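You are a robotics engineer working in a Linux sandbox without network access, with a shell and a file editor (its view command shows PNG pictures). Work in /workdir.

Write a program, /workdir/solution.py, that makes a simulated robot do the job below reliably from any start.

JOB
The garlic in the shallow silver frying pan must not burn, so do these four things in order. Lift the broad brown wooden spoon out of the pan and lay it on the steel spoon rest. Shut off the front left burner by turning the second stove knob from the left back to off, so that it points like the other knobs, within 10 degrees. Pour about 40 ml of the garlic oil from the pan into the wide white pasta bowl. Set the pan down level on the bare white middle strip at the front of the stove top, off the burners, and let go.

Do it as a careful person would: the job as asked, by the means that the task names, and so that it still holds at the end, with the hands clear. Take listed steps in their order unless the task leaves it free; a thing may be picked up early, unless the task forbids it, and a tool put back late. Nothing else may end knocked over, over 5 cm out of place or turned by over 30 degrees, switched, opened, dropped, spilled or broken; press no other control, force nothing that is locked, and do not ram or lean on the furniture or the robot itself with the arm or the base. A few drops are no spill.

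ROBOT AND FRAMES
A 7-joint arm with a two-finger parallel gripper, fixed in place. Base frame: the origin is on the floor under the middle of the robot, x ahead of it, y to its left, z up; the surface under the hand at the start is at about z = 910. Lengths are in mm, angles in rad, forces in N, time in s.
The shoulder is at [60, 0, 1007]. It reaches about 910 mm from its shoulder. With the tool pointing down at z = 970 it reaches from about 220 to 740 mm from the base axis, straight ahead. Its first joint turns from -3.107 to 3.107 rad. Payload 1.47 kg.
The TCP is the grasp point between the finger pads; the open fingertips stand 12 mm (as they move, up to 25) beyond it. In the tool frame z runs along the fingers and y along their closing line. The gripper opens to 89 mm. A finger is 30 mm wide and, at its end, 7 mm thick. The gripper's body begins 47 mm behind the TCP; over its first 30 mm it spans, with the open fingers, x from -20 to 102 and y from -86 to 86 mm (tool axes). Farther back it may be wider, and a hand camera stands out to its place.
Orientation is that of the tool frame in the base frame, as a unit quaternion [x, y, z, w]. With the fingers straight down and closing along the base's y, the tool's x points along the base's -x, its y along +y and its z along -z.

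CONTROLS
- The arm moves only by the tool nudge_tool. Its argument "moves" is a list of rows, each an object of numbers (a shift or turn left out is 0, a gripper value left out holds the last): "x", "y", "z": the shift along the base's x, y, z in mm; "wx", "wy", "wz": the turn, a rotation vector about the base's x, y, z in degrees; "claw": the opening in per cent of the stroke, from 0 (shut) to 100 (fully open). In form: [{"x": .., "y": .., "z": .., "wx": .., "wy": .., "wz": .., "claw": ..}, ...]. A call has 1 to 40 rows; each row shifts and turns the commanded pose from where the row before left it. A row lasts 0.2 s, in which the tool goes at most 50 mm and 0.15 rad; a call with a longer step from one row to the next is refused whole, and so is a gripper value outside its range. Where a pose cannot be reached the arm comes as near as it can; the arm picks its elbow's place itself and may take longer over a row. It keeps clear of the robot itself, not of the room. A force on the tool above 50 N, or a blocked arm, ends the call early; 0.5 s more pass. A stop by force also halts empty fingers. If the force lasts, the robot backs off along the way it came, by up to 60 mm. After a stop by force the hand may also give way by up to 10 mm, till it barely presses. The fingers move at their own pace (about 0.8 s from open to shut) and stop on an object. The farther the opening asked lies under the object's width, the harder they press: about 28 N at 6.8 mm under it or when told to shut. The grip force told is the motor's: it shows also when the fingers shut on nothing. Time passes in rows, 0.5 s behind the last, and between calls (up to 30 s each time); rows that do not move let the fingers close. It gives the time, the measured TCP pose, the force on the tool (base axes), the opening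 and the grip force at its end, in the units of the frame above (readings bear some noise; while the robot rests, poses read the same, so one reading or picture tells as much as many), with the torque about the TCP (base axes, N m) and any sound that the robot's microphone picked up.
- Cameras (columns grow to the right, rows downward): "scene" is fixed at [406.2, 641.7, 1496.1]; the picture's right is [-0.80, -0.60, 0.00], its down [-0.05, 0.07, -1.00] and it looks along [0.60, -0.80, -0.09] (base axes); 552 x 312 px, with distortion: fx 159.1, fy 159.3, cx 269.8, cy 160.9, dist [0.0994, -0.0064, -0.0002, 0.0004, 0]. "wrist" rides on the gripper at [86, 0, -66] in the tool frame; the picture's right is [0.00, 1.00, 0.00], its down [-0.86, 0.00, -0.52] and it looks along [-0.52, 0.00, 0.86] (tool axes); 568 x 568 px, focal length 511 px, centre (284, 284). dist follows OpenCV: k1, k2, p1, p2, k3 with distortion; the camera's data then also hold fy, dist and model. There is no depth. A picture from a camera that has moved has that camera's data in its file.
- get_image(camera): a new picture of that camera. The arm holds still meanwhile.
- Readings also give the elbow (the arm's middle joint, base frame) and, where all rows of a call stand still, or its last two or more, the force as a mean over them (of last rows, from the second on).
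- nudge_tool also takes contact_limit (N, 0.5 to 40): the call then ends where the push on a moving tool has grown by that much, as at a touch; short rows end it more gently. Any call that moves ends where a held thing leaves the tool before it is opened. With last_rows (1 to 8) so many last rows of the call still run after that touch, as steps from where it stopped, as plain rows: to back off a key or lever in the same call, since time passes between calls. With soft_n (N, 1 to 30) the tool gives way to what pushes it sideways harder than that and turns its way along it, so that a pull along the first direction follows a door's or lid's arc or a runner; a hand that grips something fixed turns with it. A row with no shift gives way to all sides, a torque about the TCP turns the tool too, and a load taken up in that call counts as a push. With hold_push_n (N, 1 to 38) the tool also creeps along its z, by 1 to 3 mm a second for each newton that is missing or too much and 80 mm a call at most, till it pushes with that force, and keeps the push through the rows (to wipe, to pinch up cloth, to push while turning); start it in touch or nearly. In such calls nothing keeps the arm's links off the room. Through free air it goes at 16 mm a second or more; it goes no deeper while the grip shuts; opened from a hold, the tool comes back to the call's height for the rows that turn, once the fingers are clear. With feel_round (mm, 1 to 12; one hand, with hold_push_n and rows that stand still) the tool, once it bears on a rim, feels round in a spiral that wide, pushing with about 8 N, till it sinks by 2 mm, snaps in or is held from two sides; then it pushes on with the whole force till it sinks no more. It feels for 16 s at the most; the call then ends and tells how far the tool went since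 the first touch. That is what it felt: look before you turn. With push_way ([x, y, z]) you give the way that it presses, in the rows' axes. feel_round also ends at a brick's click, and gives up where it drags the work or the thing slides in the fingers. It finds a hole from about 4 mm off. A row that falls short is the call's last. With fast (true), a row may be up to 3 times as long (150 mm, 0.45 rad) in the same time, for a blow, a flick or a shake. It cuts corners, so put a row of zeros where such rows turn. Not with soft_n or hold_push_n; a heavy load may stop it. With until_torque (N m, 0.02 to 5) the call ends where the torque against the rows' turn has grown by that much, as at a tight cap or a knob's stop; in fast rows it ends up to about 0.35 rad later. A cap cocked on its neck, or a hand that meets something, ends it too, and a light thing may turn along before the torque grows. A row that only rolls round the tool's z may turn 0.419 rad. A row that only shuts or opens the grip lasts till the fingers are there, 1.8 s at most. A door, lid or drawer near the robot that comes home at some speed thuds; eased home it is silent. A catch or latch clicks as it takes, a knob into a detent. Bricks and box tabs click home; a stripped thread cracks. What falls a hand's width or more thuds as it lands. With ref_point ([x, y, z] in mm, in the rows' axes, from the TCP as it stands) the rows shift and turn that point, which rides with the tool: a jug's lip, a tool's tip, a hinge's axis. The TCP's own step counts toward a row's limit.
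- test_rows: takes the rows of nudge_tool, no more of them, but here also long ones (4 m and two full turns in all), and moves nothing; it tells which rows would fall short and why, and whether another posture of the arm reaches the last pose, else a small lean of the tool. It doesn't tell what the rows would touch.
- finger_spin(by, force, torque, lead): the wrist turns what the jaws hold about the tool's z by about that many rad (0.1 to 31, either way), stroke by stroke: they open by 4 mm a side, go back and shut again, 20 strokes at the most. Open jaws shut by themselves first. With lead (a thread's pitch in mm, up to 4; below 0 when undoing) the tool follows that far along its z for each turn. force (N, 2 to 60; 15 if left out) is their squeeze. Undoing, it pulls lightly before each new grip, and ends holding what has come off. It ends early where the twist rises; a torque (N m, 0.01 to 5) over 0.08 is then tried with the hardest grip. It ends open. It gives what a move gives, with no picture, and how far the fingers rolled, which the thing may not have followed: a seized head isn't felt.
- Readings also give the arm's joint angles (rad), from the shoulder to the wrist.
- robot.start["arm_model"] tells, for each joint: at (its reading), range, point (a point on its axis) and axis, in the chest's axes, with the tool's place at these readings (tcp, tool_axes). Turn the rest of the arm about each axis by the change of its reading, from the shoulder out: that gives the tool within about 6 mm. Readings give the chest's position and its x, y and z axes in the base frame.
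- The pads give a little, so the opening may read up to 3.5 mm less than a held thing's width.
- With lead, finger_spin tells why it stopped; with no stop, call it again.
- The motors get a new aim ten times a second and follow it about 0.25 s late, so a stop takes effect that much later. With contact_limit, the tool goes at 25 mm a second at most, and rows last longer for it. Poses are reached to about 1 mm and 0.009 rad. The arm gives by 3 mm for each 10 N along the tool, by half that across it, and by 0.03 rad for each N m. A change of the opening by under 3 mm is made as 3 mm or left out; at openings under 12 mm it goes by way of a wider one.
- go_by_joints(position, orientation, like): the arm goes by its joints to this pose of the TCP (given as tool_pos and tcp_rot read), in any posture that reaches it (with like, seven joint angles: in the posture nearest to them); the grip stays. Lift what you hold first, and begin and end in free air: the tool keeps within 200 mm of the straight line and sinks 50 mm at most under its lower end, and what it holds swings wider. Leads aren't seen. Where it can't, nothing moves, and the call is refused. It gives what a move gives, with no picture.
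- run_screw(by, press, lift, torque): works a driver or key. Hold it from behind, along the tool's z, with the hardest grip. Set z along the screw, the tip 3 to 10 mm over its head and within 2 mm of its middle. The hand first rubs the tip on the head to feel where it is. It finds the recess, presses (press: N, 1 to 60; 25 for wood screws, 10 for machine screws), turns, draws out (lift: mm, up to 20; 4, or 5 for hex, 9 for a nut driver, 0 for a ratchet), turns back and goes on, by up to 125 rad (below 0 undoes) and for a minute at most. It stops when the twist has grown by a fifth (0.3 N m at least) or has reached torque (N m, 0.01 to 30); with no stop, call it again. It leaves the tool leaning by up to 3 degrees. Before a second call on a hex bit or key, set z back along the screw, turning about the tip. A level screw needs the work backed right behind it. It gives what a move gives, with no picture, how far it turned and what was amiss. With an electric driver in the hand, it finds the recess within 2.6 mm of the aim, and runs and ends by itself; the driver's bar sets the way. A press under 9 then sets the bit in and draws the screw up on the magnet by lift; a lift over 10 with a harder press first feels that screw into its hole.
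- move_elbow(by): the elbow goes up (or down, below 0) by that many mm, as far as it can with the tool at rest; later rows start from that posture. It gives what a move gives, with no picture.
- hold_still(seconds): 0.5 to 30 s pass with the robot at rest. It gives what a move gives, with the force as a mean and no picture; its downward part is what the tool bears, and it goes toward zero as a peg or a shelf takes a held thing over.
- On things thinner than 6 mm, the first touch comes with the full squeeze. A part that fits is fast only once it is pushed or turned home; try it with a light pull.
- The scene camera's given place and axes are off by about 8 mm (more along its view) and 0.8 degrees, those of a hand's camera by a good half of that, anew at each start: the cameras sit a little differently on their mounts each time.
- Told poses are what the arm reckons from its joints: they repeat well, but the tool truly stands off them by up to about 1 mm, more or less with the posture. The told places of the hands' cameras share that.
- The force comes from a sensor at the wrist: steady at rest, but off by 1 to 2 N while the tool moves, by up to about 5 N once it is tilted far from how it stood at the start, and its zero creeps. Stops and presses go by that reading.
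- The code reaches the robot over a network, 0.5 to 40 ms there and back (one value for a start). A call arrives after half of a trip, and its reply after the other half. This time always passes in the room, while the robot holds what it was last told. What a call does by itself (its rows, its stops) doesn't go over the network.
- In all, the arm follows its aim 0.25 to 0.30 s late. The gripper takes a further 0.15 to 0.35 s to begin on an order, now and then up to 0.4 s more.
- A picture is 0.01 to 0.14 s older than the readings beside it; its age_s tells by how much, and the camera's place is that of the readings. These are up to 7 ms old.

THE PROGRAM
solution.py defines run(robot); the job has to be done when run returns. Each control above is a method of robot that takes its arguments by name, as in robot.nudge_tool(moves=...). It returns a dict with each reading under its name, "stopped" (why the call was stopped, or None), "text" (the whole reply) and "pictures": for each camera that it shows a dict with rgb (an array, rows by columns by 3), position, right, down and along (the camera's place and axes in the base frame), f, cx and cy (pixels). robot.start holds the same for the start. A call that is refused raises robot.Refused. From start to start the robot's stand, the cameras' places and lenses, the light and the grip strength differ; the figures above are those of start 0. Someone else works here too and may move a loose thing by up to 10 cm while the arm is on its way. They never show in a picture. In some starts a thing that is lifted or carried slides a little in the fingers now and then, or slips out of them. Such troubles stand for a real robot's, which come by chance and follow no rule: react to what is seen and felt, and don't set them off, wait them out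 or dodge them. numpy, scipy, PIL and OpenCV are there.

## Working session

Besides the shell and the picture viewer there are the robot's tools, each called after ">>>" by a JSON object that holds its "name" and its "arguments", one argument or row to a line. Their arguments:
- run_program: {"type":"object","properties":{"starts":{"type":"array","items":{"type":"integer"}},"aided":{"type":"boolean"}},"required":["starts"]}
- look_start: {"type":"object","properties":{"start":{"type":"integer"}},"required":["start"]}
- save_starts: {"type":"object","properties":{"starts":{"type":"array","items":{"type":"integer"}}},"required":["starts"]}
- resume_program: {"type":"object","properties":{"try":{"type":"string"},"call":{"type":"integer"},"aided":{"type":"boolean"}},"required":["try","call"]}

Start 0 reads:
t: 0.0
tool_pos: [145.3, -431.2, 1190.7]
tcp_rot: [0.0, 1.0, 0.0, 0.0]
ft_force: [0.0, 0.0, 0.0]
moment: [0.0, 0.0, 0.0]
gripper_width: 88.8
grip_force: 0.0
joint angles: [-1.37, -0.044, -0.005, 1.44, 0.0, 1.745, 1.766]
elbow: [67.9, -39.1, 1302.0]
chest position: [-0.0, 0.0, 1007.0]
chest axes: [[1.0, 0.0, 0.0], [0.0, 1.0, 0.0], [0.0, 0.0, 1.0]]
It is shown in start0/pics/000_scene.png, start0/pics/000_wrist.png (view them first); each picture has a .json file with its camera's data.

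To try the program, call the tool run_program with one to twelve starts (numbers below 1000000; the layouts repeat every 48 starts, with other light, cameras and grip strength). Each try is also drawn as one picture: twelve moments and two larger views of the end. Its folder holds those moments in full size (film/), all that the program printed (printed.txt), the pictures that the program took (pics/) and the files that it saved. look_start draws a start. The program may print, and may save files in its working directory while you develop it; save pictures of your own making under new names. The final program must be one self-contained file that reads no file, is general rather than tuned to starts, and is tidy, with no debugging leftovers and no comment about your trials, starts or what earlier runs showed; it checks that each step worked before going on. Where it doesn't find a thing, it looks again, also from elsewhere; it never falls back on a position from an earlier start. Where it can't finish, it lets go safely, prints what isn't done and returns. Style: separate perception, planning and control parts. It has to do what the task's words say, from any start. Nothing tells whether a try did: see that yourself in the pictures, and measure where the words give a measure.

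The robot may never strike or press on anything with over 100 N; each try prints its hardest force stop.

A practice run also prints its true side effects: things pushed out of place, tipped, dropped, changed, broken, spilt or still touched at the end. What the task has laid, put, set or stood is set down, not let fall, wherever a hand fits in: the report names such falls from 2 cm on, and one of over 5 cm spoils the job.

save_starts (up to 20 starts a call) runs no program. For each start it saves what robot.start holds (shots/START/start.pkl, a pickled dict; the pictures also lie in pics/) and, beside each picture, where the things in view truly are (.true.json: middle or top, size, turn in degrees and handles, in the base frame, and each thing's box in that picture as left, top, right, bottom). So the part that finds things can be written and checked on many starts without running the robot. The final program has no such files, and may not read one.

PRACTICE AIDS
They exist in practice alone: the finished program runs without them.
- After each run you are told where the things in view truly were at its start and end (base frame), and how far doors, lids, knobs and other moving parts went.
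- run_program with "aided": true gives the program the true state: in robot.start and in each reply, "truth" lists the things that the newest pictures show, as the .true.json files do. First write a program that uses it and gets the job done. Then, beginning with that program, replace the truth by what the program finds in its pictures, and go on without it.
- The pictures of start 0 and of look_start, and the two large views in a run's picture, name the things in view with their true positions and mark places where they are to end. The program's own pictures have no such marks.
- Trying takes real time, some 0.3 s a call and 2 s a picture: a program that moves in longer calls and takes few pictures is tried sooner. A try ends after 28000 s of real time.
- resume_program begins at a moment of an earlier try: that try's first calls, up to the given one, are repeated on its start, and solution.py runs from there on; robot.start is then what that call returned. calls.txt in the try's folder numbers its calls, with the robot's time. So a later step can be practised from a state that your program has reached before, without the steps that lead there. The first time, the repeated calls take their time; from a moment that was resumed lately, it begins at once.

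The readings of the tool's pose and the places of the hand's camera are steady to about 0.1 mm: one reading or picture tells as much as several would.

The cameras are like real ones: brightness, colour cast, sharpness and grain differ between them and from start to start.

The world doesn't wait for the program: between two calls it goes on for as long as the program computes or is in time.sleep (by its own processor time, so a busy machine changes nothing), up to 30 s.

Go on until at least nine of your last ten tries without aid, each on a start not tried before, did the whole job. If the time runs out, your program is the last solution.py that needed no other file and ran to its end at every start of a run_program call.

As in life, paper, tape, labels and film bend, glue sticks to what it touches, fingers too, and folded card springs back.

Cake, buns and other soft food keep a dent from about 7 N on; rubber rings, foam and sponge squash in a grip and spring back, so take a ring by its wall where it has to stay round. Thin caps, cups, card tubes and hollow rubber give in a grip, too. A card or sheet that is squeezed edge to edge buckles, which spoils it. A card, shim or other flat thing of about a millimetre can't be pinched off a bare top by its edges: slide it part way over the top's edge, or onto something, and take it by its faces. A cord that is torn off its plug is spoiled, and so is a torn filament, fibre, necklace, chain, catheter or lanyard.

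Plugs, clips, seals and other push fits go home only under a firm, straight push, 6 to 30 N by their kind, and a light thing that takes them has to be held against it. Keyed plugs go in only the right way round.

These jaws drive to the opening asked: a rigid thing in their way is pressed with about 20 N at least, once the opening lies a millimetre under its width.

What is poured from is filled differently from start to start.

```bash
cd /workdir; ls -laR . | head -50; cat start0/pics/*.json; nproc; free -g; python3 -V
```

```text
.:
total 16
drwxr-xr-x  4 agent agent 4096 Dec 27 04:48 .
drwxr-xr-x 22 root  root  4096 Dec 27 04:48 ..
drwxr-xr-x  2 agent agent 4096 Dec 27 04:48 pics
drwxr-xr-x  3 agent agent 4096 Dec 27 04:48 start0

./pics:
total 8
drwxr-xr-x 2 agent agent 4096 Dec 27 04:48 .
drwxr-xr-x 4 agent agent 4096 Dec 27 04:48 ..

./start0:
total 12
drwxr-xr-x 3 agent agent 4096 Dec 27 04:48 .
drwxr-xr-x 4 agent agent 4096 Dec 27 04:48 ..
drwxr-xr-x 2 agent agent 4096 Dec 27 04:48 pics

./start0/pics:
total 664
drwxr-xr-x 2 agent agent   4096 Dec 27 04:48 .
drwxr-xr-x 3 agent agent   4096 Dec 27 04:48 ..
-rw-r--r-- 1 agent agent    273 Jan  1  1970 000_scene.json
-rw-r--r-- 1 agent agent 256443 Jan  1  1970 000_scene.png
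-rw-r--r-- 1 agent agent    195 Jan  1  1970 000_wrist.json
-rw-r--r-- 1 agent agent 404177 Jan  1  1970 000_wrist.png
{"position": [406.2, 641.7, 1496.1], "right": [-0.802, -0.5974, 0.0], "down": [-0.0514, 0.069, -0.9963], "along": [0.5952, -0.799, -0.0861], "f": 159.1, "cx": 269.8, "cy": 160.9, "fy": 159.3, "dist": [0.0994, -0.0064, -0.0002, 0.0004, 0], "model": "radial", "age_s": 0.061}{"position": [58.3, -431.0, 1257.7], "right": [0.0004, 1.0, -0.0003], "down": [0.8559, -0.0002, 0.5171], "along": [0.5171, -0.0005, -0.8559], "f": 510.9, "cx": 284.0, "cy": 284.0, "age_s": 0.031}2
               total        used        free      shared  buff/cache   available
Mem:               3           0           3           0           0           3
Swap:              0           0           0
Python 3.13.15
```

View /workdir/start0/pics/000_scene.png

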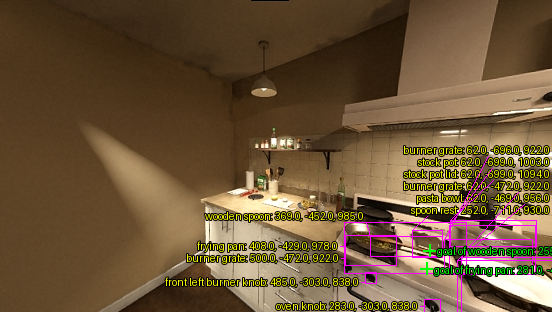

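View /workdir/start0/pics/000_wrist.png

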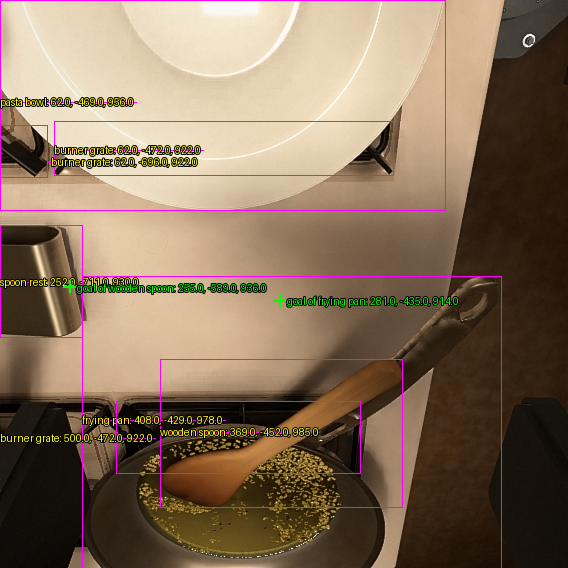

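>>> {"name": "save_starts", "arguments": {
  "starts": [0,1,2,3,4,5,6,7,8,9,10,11,12,13,14,15,16,17,18,19]
}}

```text
shots/0: start.pkl, pics/000_scene.true.json, pics/000_wrist.true.json
shots/1: start.pkl, pics/000_scene.true.json, pics/000_wrist.true.json
shots/2: start.pkl, pics/000_scene.true.json, pics/000_wrist.true.json
shots/3: start.pkl, pics/000_scene.true.json, pics/000_wrist.true.json
shots/4: start.pkl, pics/000_scene.true.json, pics/000_wrist.true.json
shots/5: start.pkl, pics/000_scene.true.json, pics/000_wrist.true.json
shots/6: start.pkl, pics/000_scene.true.json, pics/000_wrist.true.json
shots/7: start.pkl, pics/000_scene.true.json, pics/000_wrist.true.json
shots/8: start.pkl, pics/000_scene.true.json, pics/000_wrist.true.json
shots/9: start.pkl, pics/000_scene.true.json, pics/000_wrist.true.json
shots/10: start.pkl, pics/000_scene.true.json, pics/000_wrist.true.json
shots/11: start.pkl, pics/000_scene.true.json, pics/000_wrist.true.json
shots/12: start.pkl, pics/000_scene.true.json, pics/000_wrist.true.json
shots/13: start.pkl, pics/000_scene.true.json, pics/000_wrist.true.json
shots/14: start.pkl, pics/000_scene.true.json, pics/000_wrist.true.json
shots/15: start.pkl, pics/000_scene.true.json, pics/000_wrist.true.json
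shots/16: start.pkl, pics/000_scene.true.json, pics/000_wrist.true.json
shots/17: start.pkl, pics/000_scene.true.json, pics/000_wrist.true.json
shots/18: start.pkl, pics/000_scene.true.json, pics/000_wrist.true.json
shots/19: start.pkl, pics/000_scene.true.json, pics/000_wrist.true.json
```

>>> {"name": "look_start", "arguments": {
  "start": 1
}}

```text
t: 0.0
tool_pos: [256.6, -191.6, 1275.6]
tcp_rot: [0.001, 1.0, 0.001, 0.0]
ft_force: [0.0, 0.0, 0.0]
moment: [0.0, 0.0, 0.0]
gripper_width: 88.7
grip_force: 0.1
joint angles: [-0.602, -0.417, -0.099, 1.508, -0.044, 2.051, 2.431]
elbow: [-2.0, 36.0, 1295.9]
chest position: [0.0, 0.1, 1006.8]
chest axes: [[1.0, -0.0004, 0.0], [0.0004, 1.0, 0.0], [0.0, 0.0, 1.0]]
pictures: runs/002_start1/pics/000_scene.png, runs/002_start1/pics/000_wrist.png
```

>>> {"name": "save_starts", "arguments": {
  "starts": [20,21,22,23,24,25,26,27,28,29,30,31,32,33,34,35,36,37,38,39]
}}

```text
shots/20: start.pkl, pics/000_scene.true.json, pics/000_wrist.true.json
shots/21: start.pkl, pics/000_scene.true.json, pics/000_wrist.true.json
shots/22: start.pkl, pics/000_scene.true.json, pics/000_wrist.true.json
shots/23: start.pkl, pics/000_scene.true.json, pics/000_wrist.true.json
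shots/24: start.pkl, pics/000_scene.true.json, pics/000_wrist.true.json
shots/25: start.pkl, pics/000_scene.true.json, pics/000_wrist.true.json
shots/26: start.pkl, pics/000_scene.true.json, pics/000_wrist.true.json
shots/27: start.pkl, pics/000_scene.true.json, pics/000_wrist.true.json
shots/28: start.pkl, pics/000_scene.true.json, pics/000_wrist.true.json
shots/29: start.pkl, pics/000_scene.true.json, pics/000_wrist.true.json
shots/30: start.pkl, pics/000_scene.true.json, pics/000_wrist.true.json
shots/31: start.pkl, pics/000_scene.true.json, pics/000_wrist.true.json
shots/32: start.pkl, pics/000_scene.true.json, pics/000_wrist.true.json
shots/33: start.pkl, pics/000_scene.true.json, pics/000_wrist.true.json
shots/34: start.pkl, pics/000_scene.true.json, pics/000_wrist.true.json
shots/35: start.pkl, pics/000_scene.true.json, pics/000_wrist.true.json
shots/36: start.pkl, pics/000_scene.true.json, pics/000_wrist.true.json
shots/37: start.pkl, pics/000_scene.true.json, pics/000_wrist.true.json
shots/38: start.pkl, pics/000_scene.true.json, pics/000_wrist.true.json
shots/39: start.pkl, pics/000_scene.true.json, pics/000_wrist.true.json
```

```bash
cd /workdir; ls -R shots/0 runs; cat shots/0/pics/*.true.json; python3 -c "
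import pickle
d=pickle.load(open('shots/0/start.pkl','rb'))
for k,v in d.items():
    if k!='pictures': print(k,':',v)
    else:
        for c,p in v.items(): print(c,{a:(b if a!='rgb' else b.shape) for a,b in p.items()})
"; pip list 2>/dev/null
```

```text
runs:
002_start1

runs/002_start1:
pics

runs/002_start1/pics:
000_scene.json
000_scene.png
000_wrist.json
000_wrist.png

shots/0:
pics
start.pkl

shots/0/pics:
000_scene.json
000_scene.png
000_scene.true.json
000_wrist.json
000_wrist.png
000_wrist.true.json
{"time_s": 0.0, "things": [{"name": "wooden spoon", "centre": [369.0, -452.0, 985.0], "size": [305.0, 72.0, 10.0], "yaw": 147.0, "tilt": 18, "foot_top_z": [934.0, 1036.0], "box": [370, 236, 442, 256]}, {"name": "spoon rest", "centre": [252.0, -711.0, 930.0], "size": [245.0, 118.0, 31.0], "yaw": -91.0, "tilt": 0, "foot_top_z": [914.0, 945.0], "box": [412, 230, 442, 257]}, {"name": "front left burner knob", "centre": [485.0, -303.0, 838.0], "handles": [[485.0, -293.0, 838.0]], "moves": "turns", "axis": [0.0, 1.0, 0.0], "pivot": [485.0, -313.0, 838.0], "now": 90.0, "shut_open": [0.0, 165.0], "box": [365, 272, 376, 283]}, {"name": "frying pan", "centre": [408.0, -429.0, 978.0], "size": [468.0, 265.0, 88.0], "yaw": 152.0, "tilt": 0, "foot_top_z": [934.0, 1022.0], "handles": [[277.0, -359.0, 1008.0]], "box": [344, 222, 466, 273]}, {"name": "pasta bowl", "centre": [62.0, -469.0, 956.0], "size": [230.0, 226.0, 45.0], "yaw": 180.0, "tilt": 0, "foot_top_z": [934.0, 979.0], "box": [461, 257, 587, 313]}, {"name": "stove middle strip", "top": [281.0, -435.0, 914.0], "size": [194.0, 250.0], "yaw": 180.0}, {"name": "burner grate", "centre": [62.0, -472.0, 922.0], "size": [223.0, 230.0, 24.0], "yaw": 180.0, "tilt": 0, "foot_top_z": [910.0, 934.0], "box": [457, 260, 579, 327]}, {"name":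 "stock pot lid", "centre": [62.0, -699.0, 1094.0], "size": [220.0, 220.0, 59.0], "yaw": -90.0, "tilt": 0, "foot_top_z": [1064.0, 1124.0], "handles": [[62.0, -699.0, 1118.0]], "box": [450, 220, 536, 246]}, {"name": "stock pot", "centre": [62.0, -699.0, 1003.0], "size": [278.0, 218.0, 137.0], "yaw": -90.0, "tilt": 0, "foot_top_z": [934.0, 1071.0], "handles": [[62.0, -834.0, 1041.0], [62.0, -564.0, 1041.0]], "box": [449, 225, 535, 274]}, {"name": "burner grate", "centre": [62.0, -696.0, 922.0], "size": [223.0, 230.0, 24.0], "yaw": 0.0, "tilt": 0, "foot_top_z": [910.0, 934.0], "box": [444, 239, 532, 274]}, {"name": "oven knob", "centre": [283.0, -303.0, 838.0], "handles": [[283.0, -293.0, 838.0]], "moves": "turns", "axis": [0.0, 1.0, 0.0], "pivot": [283.0, -313.0, 838.0], "now": 0.0, "shut_open": [0.0, 265.0], "box": [424, 299, 440, 316]}, {"name": "burner grate", "centre": [500.0, -472.0, 922.0], "size": [223.0, 230.0, 24.0], "yaw": -180.0, "tilt": 0, "foot_top_z": [910.0, 934.0], "box": [345, 235, 396, 265]}]}{"time_s": 0.0, "things": [{"name": "wooden spoon", "centre": [369.0, -452.0, 985.0], "size": [305.0, 72.0, 10.0], "yaw": 147.0, "tilt": 18, "foot_top_z": [934.0, 1036.0], "box": [160, 359, 402, 507]}, {"name": "spoon rest", "centre": [252.0, -711.0, 930.0], "size": [245.0, 118.0, 31.0], "yaw": -91.0, "tilt": 0, "foot_top_z": [914.0, 945.0], "box": [0, 225, 82, 337]}, {"name": "front left burner knob", "centre": [485.0, -303.0, 838.0], "handles": [[485.0, -293.0, 838.0]], "moves": "turns", "axis": [0.0, 1.0, 0.0], "pivot": [485.0, -313.0, 838.0], "now": 90.0, "shut_open": [0.0, 165.0]}, {"name": "frying pan", "centre": [408.0, -429.0, 978.0], "size": [468.0, 265.0, 88.0], "yaw": 152.0, "tilt": 0, "foot_top_z": [934.0, 1022.0], "handles": [[277.0, -359.0, 1008.0]], "box":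 [82, 276, 501, 568]}, {"name": "pasta bowl", "centre": [62.0, -469.0, 956.0], "size": [230.0, 226.0, 45.0], "yaw": 180.0, "tilt": 0, "foot_top_z": [934.0, 979.0], "box": [0, 0, 445, 210]}, {"name": "stove middle strip", "top": [281.0, -435.0, 914.0], "size": [194.0, 250.0], "yaw": 180.0}, {"name": "burner grate", "centre": [62.0, -472.0, 922.0], "size": [223.0, 230.0, 24.0], "yaw": 180.0, "tilt": 0, "foot_top_z": [910.0, 934.0], "box": [54, 121, 393, 175]}, {"name": "stock pot lid", "centre": [62.0, -699.0, 1094.0], "size": [220.0, 220.0, 59.0], "yaw": -90.0, "tilt": 0, "foot_top_z": [1064.0, 1124.0], "handles": [[62.0, -699.0, 1118.0]]}, {"name": "stock pot", "centre": [62.0, -699.0, 1003.0], "size": [278.0, 218.0, 137.0], "yaw": -90.0, "tilt": 0, "foot_top_z": [934.0, 1071.0], "handles": [[62.0, -834.0, 1041.0], [62.0, -564.0, 1041.0]]}, {"name": "burner grate", "centre": [62.0, -696.0, 922.0], "size": [223.0, 230.0, 24.0], "yaw": 0.0, "tilt": 0, "foot_top_z": [910.0, 934.0], "box": [0, 125, 47, 177]}, {"name": "oven knob", "centre": [283.0, -303.0, 838.0], "handles": [[283.0, -293.0, 838.0]], "moves": "turns", "axis": [0.0, 1.0, 0.0], "pivot": [283.0, -313.0, 838.0], "now": 0.0, "shut_open": [0.0, 265.0]}, {"name": "burner grate", "centre": [500.0, -472.0, 922.0], "size": [223.0, 230.0, 24.0], "yaw": -180.0, "tilt": 0, "foot_top_z": [910.0, 934.0], "box": [116, 401, 360, 473]}]}stopped : None
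text : t: 0.0
tool_pos: [145.3, -431.2, 1190.7]
tcp_rot: [0.0, 1.0, 0.0, 0.0]
ft_force: [0.0, 0.0, 0.0]
moment: [0.0, 0.0, 0.0]
gripper_width: 88.8
grip_force: 0.0
joint angles: [-1.37, -0.044, -0.005, 1.44, 0.0, 1.745, 1.766]
elbow: [67.9, -39.1, 1302.0]
chest position: [-0.0, 0.0, 1007.0]
chest axes: [[1.0, 0.0, 0.0], [0.0, 1.0, 0.0], [0.0, 0.0, 1.0]]
t : 0.0
tool_pos : [145.3, -431.2, 1190.7]
tcp_rot : [0.0, 1.0, 0.0, 0.0]
ft_force : [0.0, 0.0, 0.0]
moment : [0.0, 0.0, 0.0]
gripper_width : 88.8
grip_force : 0.0
joint angles : [-1.37, -0.044, -0.005, 1.44, 0.0, 1.745, 1.766]
elbow : [67.9, -39.1, 1302.0]
chest position : [-0.0, 0.0, 1007.0]
chest axes : [[1.0, 0.0, 0.0], [0.0, 1.0, 0.0], [0.0, 0.0, 1.0]]
scene {'position': array([ 406.2,  641.7, 1496.1]), 'right': array([-0.802 , -0.5974,  0.    ]), 'down': array([-0.0514,  0.069 , -0.9963]), 'along': array([ 0.5952, -0.799 , -0.0861]), 'f': 159.1, 'cx': 269.8, 'cy': 160.9, 'fy': 159.3, 'dist': array([ 0.0994, -0.0064, -0.0002,  0.0004,  0.    ]), 'model': 'radial', 'age_s': 0.061, 'rgb': (312, 552, 3)}
wrist {'position': array([  58.3, -431. , 1257.7]), 'right': array([ 4.e-04,  1.e+00, -3.e-04]), 'down': array([ 8.559e-01, -2.000e-04,  5.171e-01]), 'along': array([ 5.171e-01, -5.000e-04, -8.559e-01]), 'f': 510.9, 'cx': 284.0, 'cy': 284.0, 'age_s': 0.031, 'rgb': (568, 568, 3)}
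arm_model : {'at': [-1.36939, -0.04346, -0.00576, 1.44059, -0.00035, 1.74515, 1.7668], 'range': [[-3.05433, 3.05433], [-2.02458, 2.05949], [-3.05433, 3.05433], [-0.05236, 3.15905], [-3.05433, 3.05433], [-1.65806, 3.10669], [-3.05433, 3.05433]], 'point': [[60.0, 0.0, 0.0], [60.0, 0.0, 0.0], [57.5, 12.5, 292.7], [67.7, -39.0, 295.0], [130.6, -356.8, 430.5], [130.6, -356.8, 430.5], [145.4, -431.3, 333.4]], 'axis': [[0.0, 0.0, 1.0], [0.9798, 0.2001, 0.0], [-0.0087, 0.0425, 0.9991], [0.9809, 0.1945, 0.0002], [0.1915, -0.9662, 0.1728], [0.9809, 0.1944, -0.0001], [-0.0002, 0.0007, -1.0]], 'slides': [False, False, False, False, False, False, False], 'tcp': [145.3, -431.2, 183.7], 'tool_axes': [[-1.0, 0.0004, 0.0002], [0.0004, 1.0, 0.0007], [-0.0002, 0.0007, -1.0]]}
```

View /workdir/runs/002_start1/pics/000_wrist.png

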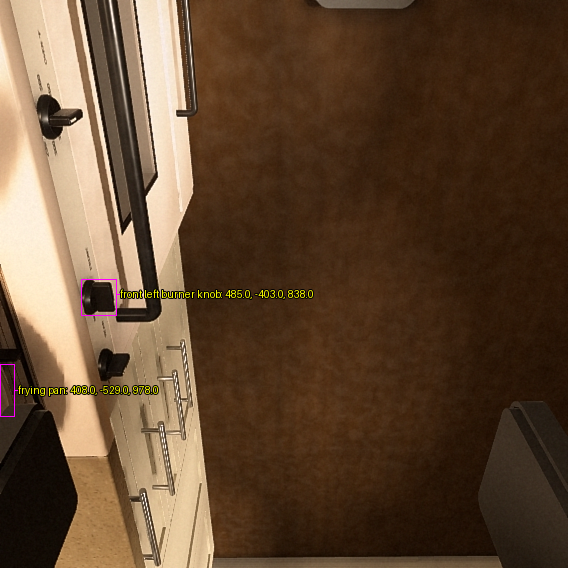

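View /workdir/runs/002_start1/pics/000_scene.png

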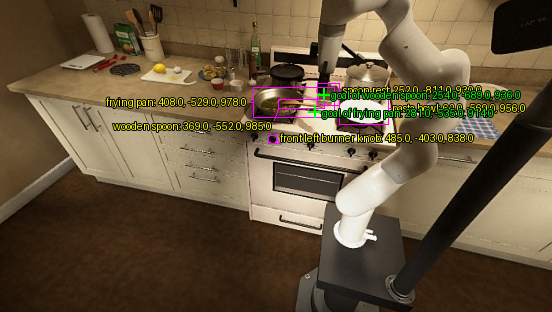

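>>> {"name": "save_starts", "arguments": {
  "starts": [40,41,42,43,44,45,46,47,48,49,50,96,97,1000,1001]
}}

```text
shots/40: start.pkl, pics/000_scene.true.json, pics/000_wrist.true.json
shots/41: start.pkl, pics/000_scene.true.json, pics/000_wrist.true.json
shots/42: start.pkl, pics/000_scene.true.json, pics/000_wrist.true.json
shots/43: start.pkl, pics/000_scene.true.json, pics/000_wrist.true.json
shots/44: start.pkl, pics/000_scene.true.json, pics/000_wrist.true.json
shots/45: start.pkl, pics/000_scene.true.json, pics/000_wrist.true.json
shots/46: start.pkl, pics/000_scene.true.json, pics/000_wrist.true.json
shots/47: start.pkl, pics/000_scene.true.json, pics/000_wrist.true.json
shots/48: start.pkl, pics/000_scene.true.json, pics/000_wrist.true.json
shots/49: start.pkl, pics/000_scene.true.json, pics/000_wrist.true.json
shots/50: start.pkl, pics/000_scene.true.json, pics/000_wrist.true.json
shots/96: start.pkl, pics/000_scene.true.json, pics/000_wrist.true.json
shots/97: start.pkl, pics/000_scene.true.json, pics/000_wrist.true.json
shots/1000: start.pkl, pics/000_scene.true.json, pics/000_wrist.true.json
shots/1001: start.pkl, pics/000_scene.true.json, pics/000_wrist.true.json
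```

```bash
cd /workdir; mkdir -p dev; cat > dev/tab.py <<'E'
import pickle,json,glob,os,numpy as np
for s in sorted(int(x) for x in os.listdir('shots')):
    d=pickle.load(open(f'shots/{s}/start.pkl','rb'))
    th={}
    for c in ('scene','wrist'):
        for t in json.load(open(f'shots/{s}/pics/000_{c}.true.json'))['things']: th[t['name']]=t
    def g(n):
        t=th.get(n)
        if not t: return '-'
        return f"{[int(v) for v in t.get('centre',t.get('top'))]} {t.get('yaw',t.get('now'))}"
    print(s,np.round(d['tool_pos']).astype(int),np.round(d['tcp_rot'],2),'pan',g('frying pan'),'sp',g('wooden spoon'),'rest',g('spoon rest'),'bowl',g('pasta bowl'),'knob',g('front left burner knob'),'strip',g('stove middle strip'))
E
python3 dev/tab.py; python3 -c "
import cv2,scipy,numpy,PIL;print(cv2.__version__,scipy.__version__,numpy.__version__,PIL.__version__)"; python3 -c "import matplotlib"; python3 -c "import torch"; python3 -c "import sklearn"; which gcc g++
```

```text
0 [ 145 -431 1191] [0. 1. 0. 0.] pan [408, -429, 978] 152.0 sp [369, -452, 985] 147.0 rest [252, -711, 930] -91.0 bowl [62, -469, 956] 180.0 knob [485, -303, 838] 90.0 strip [281, -435, 914] 180.0
1 [ 257 -192 1276] [0. 1. 0. 0.] pan [408, -529, 978] 152.0 sp [369, -552, 985] 147.0 rest [252, -811, 930] -91.0 bowl [62, -569, 956] 180.0 knob [485, -403, 838] 90.0 strip [281, -535, 914] 180.0
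2 [ 149 -284 1269] [-0.  1.  0.  0.] pan [458, -429, 978] 152.0 sp [419, -452, 985] 147.0 rest [302, -711, 930] -91.0 bowl [112, -469, 956] 180.0 knob [535, -303, 838] 90.0 strip [331, -435, 914] 180.0
3 [ 352 -171 1268] [ 0.  1.  0. -0.] pan [508, -479, 978] 152.0 sp [469, -502, 985] 147.0 rest [352, -761, 930] -91.0 bowl [162, -519, 956] 180.0 knob [585, -353, 838] 90.0 strip [381, -485, 914] 180.0
4 [ 198 -349 1225] [0. 1. 0. 0.] pan [458, -479, 978] 152.0 sp [419, -502, 985] 147.0 rest [302, -761, 930] -91.0 bowl [112, -519, 956] 180.0 knob [535, -353, 838] 90.0 strip [331, -485, 914] 180.0
5 [  10 -320 1270] [0. 1. 0. 0.] pan [408, -429, 978] 152.0 sp [369, -452, 985] 147.0 rest [252, -711, 930] -91.0 bowl [62, -469, 956] 180.0 knob [485, -303, 838] 90.0 strip [281, -435, 914] 180.0
6 [ 291 -136 1280] [ 0.  1. -0.  0.] pan [408, -529, 978] 152.0 sp [369, -552, 985] 147.0 rest [252, -811, 930] -91.0 bowl [62, -569, 956] 180.0 knob [485, -403, 838] 90.0 strip [281, -535, 914] 180.0
7 [ 389  -44 1248] [0. 1. 0. 0.] pan [458, -429, 978] 152.0 sp [419, -452, 985] 147.0 rest [302, -711, 930] -91.0 bowl [112, -469, 956] 180.0 knob [535, -303, 838] 90.0 strip [331, -435, 914] 180.0
8 [ 177 -378 1191] [0. 1. 0. 0.] pan [508, -479, 978] 152.0 sp [469, -502, 985] 147.0 rest [352, -761, 930] -91.0 bowl [162, -519, 956] 180.0 knob [585, -353, 838] 90.0 strip [381, -485, 914] 180.0
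9 [ 223 -231 1276] [-0.  1.  0.  0.] pan [458, -479, 978] 152.0 sp [419, -502, 985] 147.0 rest [302, -761, 930] -91.0 bowl [112, -519, 956] 180.0 knob [535, -353, 838] 90.0 strip [331, -485, 914] 180.0
10 [   2 -320 1273] [0. 1. 0. 0.] pan [408, -429, 978] 152.0 sp [369, -452, 985] 147.0 rest [252, -711, 930] -91.0 bowl [62, -469, 956] 180.0 knob [485, -303, 838] 90.0 strip [281, -435, 914] 180.0
11 [ 270 -376 1191] [0. 1. 0. 0.] pan [408, -529, 978] 152.0 sp [369, -552, 985] 147.0 rest [252, -811, 930] -91.0 bowl [62, -569, 956] 180.0 knob [485, -403, 838] 90.0 strip [281, -535, 914] 180.0
12 [ 192 -343 1234] [-0.  1. -0.  0.] pan [458, -429, 978] 152.0 sp [419, -452, 985] 147.0 rest [302, -711, 930] -91.0 bowl [112, -469, 956] 180.0 knob [535, -303, 838] 90.0 strip [331, -435, 914] 180.0
13 [ 393 -125 1234] [0. 1. 0. 0.] pan [508, -479, 978] 152.0 sp [469, -502, 985] 147.0 rest [352, -761, 930] -91.0 bowl [162, -519, 956] 180.0 knob [585, -353, 838] 90.0 strip [381, -485, 914] 180.0
14 [ 282 -259 1191] [0. 1. 0. 0.] pan [458, -479, 978] 152.0 sp [419, -502, 985] 147.0 rest [302, -761, 930] -91.0 bowl [112, -519, 956] 180.0 knob [535, -353, 838] 90.0 strip [331, -485, 914] 180.0
15 [ 343 -273 1237] [0. 1. 0. 0.] pan [408, -429, 978] 152.0 sp [369, -452, 985] 147.0 rest [252, -711, 930] -91.0 bowl [62, -469, 956] 180.0 knob [485, -303, 838] 90.0 strip [281, -435, 914] 180.0
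16 [ 203 -334 1237] [ 0.  1. -0.  0.] pan [408, -529, 978] 152.0 sp [369, -552, 985] 147.0 rest [252, -811, 930] -91.0 bowl [62, -569, 956] 180.0 knob [485, -403, 838] 90.0 strip [281, -535, 914] 180.0
17 [ 309 -241 1264] [0. 1. 0. 0.] pan [458, -429, 978] 152.0 sp [419, -452, 985] 147.0 rest [302, -711, 930] -91.0 bowl [112, -469, 956] 180.0 knob [535, -303, 838] 90.0 strip [331, -435, 914] 180.0
18 [ 356 -104 1254] [0. 1. 0. 0.] pan [508, -479, 978] 152.0 sp [469, -502, 985] 147.0 rest [352, -761, 930] -91.0 bowl [162, -519, 956] 180.0 knob [585, -353, 838] 90.0 strip [381, -485, 914] 180.0
19 [ 101 -305 1290] [0. 1. 0. 0.] pan [458, -479, 978] 152.0 sp [419, -502, 985] 147.0 rest [302, -761, 930] -91.0 bowl [112, -519, 956] 180.0 knob [535, -353, 838] 90.0 strip [331, -485, 914] 180.0
20 [  19 -366 1236] [0. 1. 0. 0.] pan [408, -429, 978] 152.0 sp [369, -452, 985] 147.0 rest [252, -711, 930] -91.0 bowl [62, -469, 956] 180.0 knob [485, -303, 838] 90.0 strip [281, -435, 914] 180.0
21 [ -18 -391 1211] [0. 1. 0. 0.] pan [408, -529, 978] 152.0 sp [369, -552, 985] 147.0 rest [252, -811, 930] -91.0 bowl [62, -569, 956] 180.0 knob [485, -403, 838] 90.0 strip [281, -535, 914] 180.0
22 [ 275 -260 1238] [0. 1. 0. 0.] pan [458, -429, 978] 152.0 sp [419, -452, 985] 147.0 rest [302, -711, 930] -91.0 bowl [112, -469, 956] 180.0 knob [535, -303, 838] 90.0 strip [331, -435, 914] 180.0
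23 [ 174 -351 1239] [0. 1. 0. 0.] pan [508, -479, 978] 152.0 sp [469, -502, 985] 147.0 rest [352, -761, 930] -91.0 bowl [162, -519, 956] 180.0 knob [585, -353, 838] 90.0 strip [381, -485, 914] 180.0
24 [ -31 -381 1226] [0. 1. 0. 0.] pan [458, -479, 978] 152.0 sp [419, -502, 985] 147.0 rest [302, -761, 930] -91.0 bowl [112, -519, 956] 180.0 knob [535, -353, 838] 90.0 strip [331, -485, 914] 180.0
25 [ 354 -298 1191] [ 0.  1.  0. -0.] pan [408, -529, 978] 152.0 sp [369, -552, 985] 147.0 rest [252, -811, 930] -91.0 bowl [62, -569, 956] 180.0 knob [485, -403, 838] 90.0 strip [281, -535, 914] 180.0
26 [  80 -383 1235] [0. 1. 0. 0.] pan [458, -429, 978] 152.0 sp [419, -452, 985] 147.0 rest [302, -711, 930] -91.0 bowl [112, -469, 956] 180.0 knob [535, -303, 838] 90.0 strip [331, -435, 914] 180.0
27 [ 213 -328 1255] [ 0.  1. -0.  0.] pan [508, -479, 978] 152.0 sp [469, -502, 985] 147.0 rest [352, -761, 930] -91.0 bowl [162, -519, 956] 180.0 knob [585, -353, 838] 90.0 strip [381, -485, 914] 180.0
28 [ 386  -61 1268] [ 0.  1. -0. -0.] pan [458, -479, 978] 152.0 sp [419, -502, 985] 147.0 rest [302, -761, 930] -91.0 bowl [112, -519, 956] 180.0 knob [535, -353, 838] 90.0 strip [331, -485, 914] 180.0
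29 [   0 -320 1256] [0. 1. 0. 0.] pan [458, -429, 978] 152.0 sp [419, -452, 985] 147.0 rest [302, -711, 930] -91.0 bowl [112, -469, 956] 180.0 knob [535, -303, 838] 90.0 strip [331, -435, 914] 180.0
30 [ 148 -363 1234] [ 0.  1. -0.  0.] pan [508, -479, 978] 152.0 sp [469, -502, 985] 147.0 rest [352, -761, 930] -91.0 bowl [162, -519, 956] 180.0 knob [585, -353, 838] 90.0 strip [381, -485, 914] 180.0
31 [ 234 -284 1254] [0. 1. 0. 0.] pan [458, -479, 978] 152.0 sp [419, -502, 985] 147.0 rest [302, -761, 930] -91.0 bowl [112, -519, 956] 180.0 knob [535, -353, 838] 90.0 strip [331, -485, 914] 180.0
32 [ 389  -40 1214] [0. 1. 0. 0.] pan [458, -429, 978] 152.0 sp [419, -452, 985] 147.0 rest [302, -711, 930] -91.0 bowl [112, -469, 956] 180.0 knob [535, -303, 838] 90.0 strip [331, -435, 914] 180.0
33 [ 301 -109 1306] [0. 1. 0. 0.] pan [508, -479, 978] 152.0 sp [469, -502, 985] 147.0 rest [352, -761, 930] -91.0 bowl [162, -519, 956] 180.0 knob [585, -353, 838] 90.0 strip [381, -485, 914] 180.0
34 [ 308 -239 1213] [ 0.  1.  0. -0.] pan [458, -479, 978] 152.0 sp [419, -502, 985] 147.0 rest [302, -761, 930] -91.0 bowl [112, -519, 956] 180.0 knob [535, -353, 838] 90.0 strip [331, -485, 914] 180.0
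35 [  95 -306 1260] [0. 1. 0. 0.] pan [458, -429, 978] 152.0 sp [419, -452, 985] 147.0 rest [302, -711, 930] -91.0 bowl [112, -469, 956] 180.0 knob [535, -303, 838] 90.0 strip [331, -435, 914] 180.0
36 [ 177 -267 1270] [0. 1. 0. 0.] pan [508, -479, 978] 152.0 sp [469, -502, 985] 147.0 rest [352, -761, 930] -91.0 bowl [162, -519, 956] 180.0 knob [585, -353, 838] 90.0 strip [381, -485, 914] 180.0
37 [ 107 -448 1191] [0. 1. 0. 0.] pan [458, -479, 978] 152.0 sp [419, -502, 985] 147.0 rest [302, -761, 930] -91.0 bowl [112, -519, 956] 180.0 knob [535, -353, 838] 90.0 strip [331, -485, 914] 180.0
38 [ 239 -274 1273] [0. 1. 0. 0.] pan [508, -479, 978] 152.0 sp [469, -502, 985] 147.0 rest [352, -761, 930] -91.0 bowl [162, -519, 956] 180.0 knob [585, -353, 838] 90.0 strip [381, -485, 914] 180.0
39 [ 388  -52 1240] [0. 1. 0. 0.] pan [458, -479, 978] 152.0 sp [419, -502, 985] 147.0 rest [302, -761, 930] -91.0 bowl [112, -519, 956] 180.0 knob [535, -353, 838] 90.0 strip [331, -485, 914] 180.0
40 [  30 -319 1286] [0. 1. 0. 0.] pan [458, -479, 978] 152.0 sp [419, -502, 985] 147.0 rest [302, -761, 930] -91.0 bowl [112, -519, 956] 180.0 knob [535, -353, 838] 90.0 strip [331, -485, 914] 180.0
41 [ -18 -320 1284] [0. 1. 0. 0.] pan [458, -479, 978] 152.0 sp [419, -502, 985] 147.0 rest [302, -761, 930] -91.0 bowl [112, -519, 956] 180.0 knob [535, -353, 838] 90.0 strip [331, -485, 914] 180.0
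42 [  38 -318 1245] [0. 1. 0. 0.] pan [458, -479, 978] 152.0 sp [419, -502, 985] 147.0 rest [302, -761, 930] -91.0 bowl [112, -519, 956] 180.0 knob [535, -353, 838] 90.0 strip [331, -485, 914] 180.0
43 [ 327 -188 1269] [0. 1. 0. 0.] pan [458, -479, 978] 152.0 sp [419, -502, 985] 147.0 rest [302, -761, 930] -91.0 bowl [112, -519, 956] 180.0 knob [535, -353, 838] 90.0 strip [331, -485, 914] 180.0
44 [ 309 -283 1191] [0. 1. 0. 0.] pan [458, -479, 978] 152.0 sp [419, -502, 985] 147.0 rest [302, -761, 930] -91.0 bowl [112, -519, 956] 180.0 knob [535, -353, 838] 90.0 strip [331, -485, 914] 180.0
45 [  75 -384 1213] [0. 1. 0. 0.] pan [458, -479, 978] 152.0 sp [419, -502, 985] 147.0 rest [302, -761, 930] -91.0 bowl [112, -519, 956] 180.0 knob [535, -353, 838] 90.0 strip [331, -485, 914] 180.0
46 [  28 -391 1191] [ 0.  1. -0.  0.] pan [458, -479, 978] 152.0 sp [419, -502, 985] 147.0 rest [302, -761, 930] -91.0 bowl [112, -519, 956] 180.0 knob [535, -353, 838] 90.0 strip [331, -485, 914] 180.0
47 [ 380  -93 1222] [0. 1. 0. 0.] pan [458, -479, 978] 152.0 sp [419, -502, 985] 147.0 rest [302, -761, 930] -91.0 bowl [112, -519, 956] 180.0 knob [535, -353, 838] 90.0 strip [331, -485, 914] 180.0
48 [ 250 -302 1233] [0. 1. 0. 0.] pan [408, -429, 978] 152.0 sp [369, -452, 985] 147.0 rest [252, -711, 930] -91.0 bowl [62, -469, 956] 180.0 knob [485, -303, 838] 90.0 strip [281, -435, 914] 180.0
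49 [ 130 -292 1301] [ 0.  1. -0.  0.] pan [408, -529, 978] 152.0 sp [369, -552, 985] 147.0 rest [252, -811, 930] -91.0 bowl [62, -569, 956] 180.0 knob [485, -403, 838] 90.0 strip [281, -535, 914] 180.0
50 [  52 -316 1273] [0. 1. 0. 0.] pan [458, -429, 978] 152.0 sp [419, -452, 985] 147.0 rest [302, -711, 930] -91.0 bowl [112, -469, 956] 180.0 knob [535, -303, 838] 90.0 strip [331, -435, 914] 180.0
96 [ 255 -194 1314] [-0.  1. -0.  0.] pan [408, -429, 978] 152.0 sp [369, -452, 985] 147.0 rest [252, -711, 930] -91.0 bowl [62, -469, 956] 180.0 knob [485, -303, 838] 90.0 strip [281, -435, 914] 180.0
97 [ 309  -85 1306] [0. 1. 0. 0.] pan [408, -529, 978] 152.0 sp [369, -552, 985] 147.0 rest [252, -811, 930] -91.0 bowl [62, -569, 956] 180.0 knob [485, -403, 838] 90.0 strip [281, -535, 914] 180.0
1000 [ 120 -380 1244] [0. 1. 0. 0.] pan [458, -479, 978] 152.0 sp [419, -502, 985] 147.0 rest [302, -761, 930] -91.0 bowl [112, -519, 956] 180.0 knob [535, -353, 838] 90.0 strip [331, -485, 914] 180.0
1001 [ 294 -126 1285] [0. 1. 0. 0.] pan [458, -479, 978] 152.0 sp [419, -502, 985] 147.0 rest [302, -761, 930] -91.0 bowl [112, -519, 956] 180.0 knob [535, -353, 838] 90.0 strip [331, -485, 914] 180.0
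4.12.0 1.16.1 2.3.5 12.3.0Traceback (most recent call last):
  File "<string>", line 1, in <module>
    import matplotlib
ModuleNotFoundError: No module named 'matplotlib'
Traceback (most recent call last):
  File "<string>", line 1, in <module>
    import torch
ModuleNotFoundError: No module named 'torch'
Traceback (most recent call last):
  File "<string>", line 1, in <module>
    import sklearn
ModuleNotFoundError: No module named 'sklearn'
which: no gcc in (/usr/local/sbin:/usr/local/bin:/usr/sbin:/usr/bin:/sbin:/bin)
which: no g++ in (/usr/local/sbin:/usr/local/bin:/usr/sbin:/usr/bin:/sbin:/bin)
```

```bash
cd /workdir; cat > dev/mont.py <<'E'
import sys,cv2,numpy as np
def mont(files,out,cols=3,scale=1.0,labels=None):
    ims=[]
    for i,f in enumerate(files):
        im=cv2.imread(f) if isinstance(f,str) else f
        im=cv2.resize(im,None,fx=scale,fy=scale,interpolation=cv2.INTER_AREA if scale<1 else cv2.INTER_CUBIC)
        lab=labels[i] if labels else (f[-32:] if isinstance(f,str) else str(i))
        cv2.putText(im,lab,(3,12),0,0.4,(0,255,0),1)
        ims.append(im)
    h=max(i.shape[0] for i in ims);w=max(i.shape[1] for i in ims)
    rows=(len(ims)+cols-1)//cols
    M=np.zeros((rows*h,cols*w,3),np.uint8)
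    for k,im in enumerate(ims):
        M[k//cols*h:k//cols*h+im.shape[0],k%cols*w:k%cols*w+im.shape[1]]=im
    cv2.imwrite(out,M)
if __name__=='__main__':
    mont(sys.argv[4:],sys.argv[1],int(sys.argv[2]),float(sys.argv[3]))
E
python3 dev/mont.py /tmp/a.png 3 1 shots/{2,3,4,5,6,7,8,9,10,11,12,13}/pics/000_scene.png; python3 dev/mont.py /tmp/b.png 4 0.7 shots/{2,4,5,8,11,12,14,15,21,25,37,46}/pics/000_wrist.png
```

```text
(no output)
```

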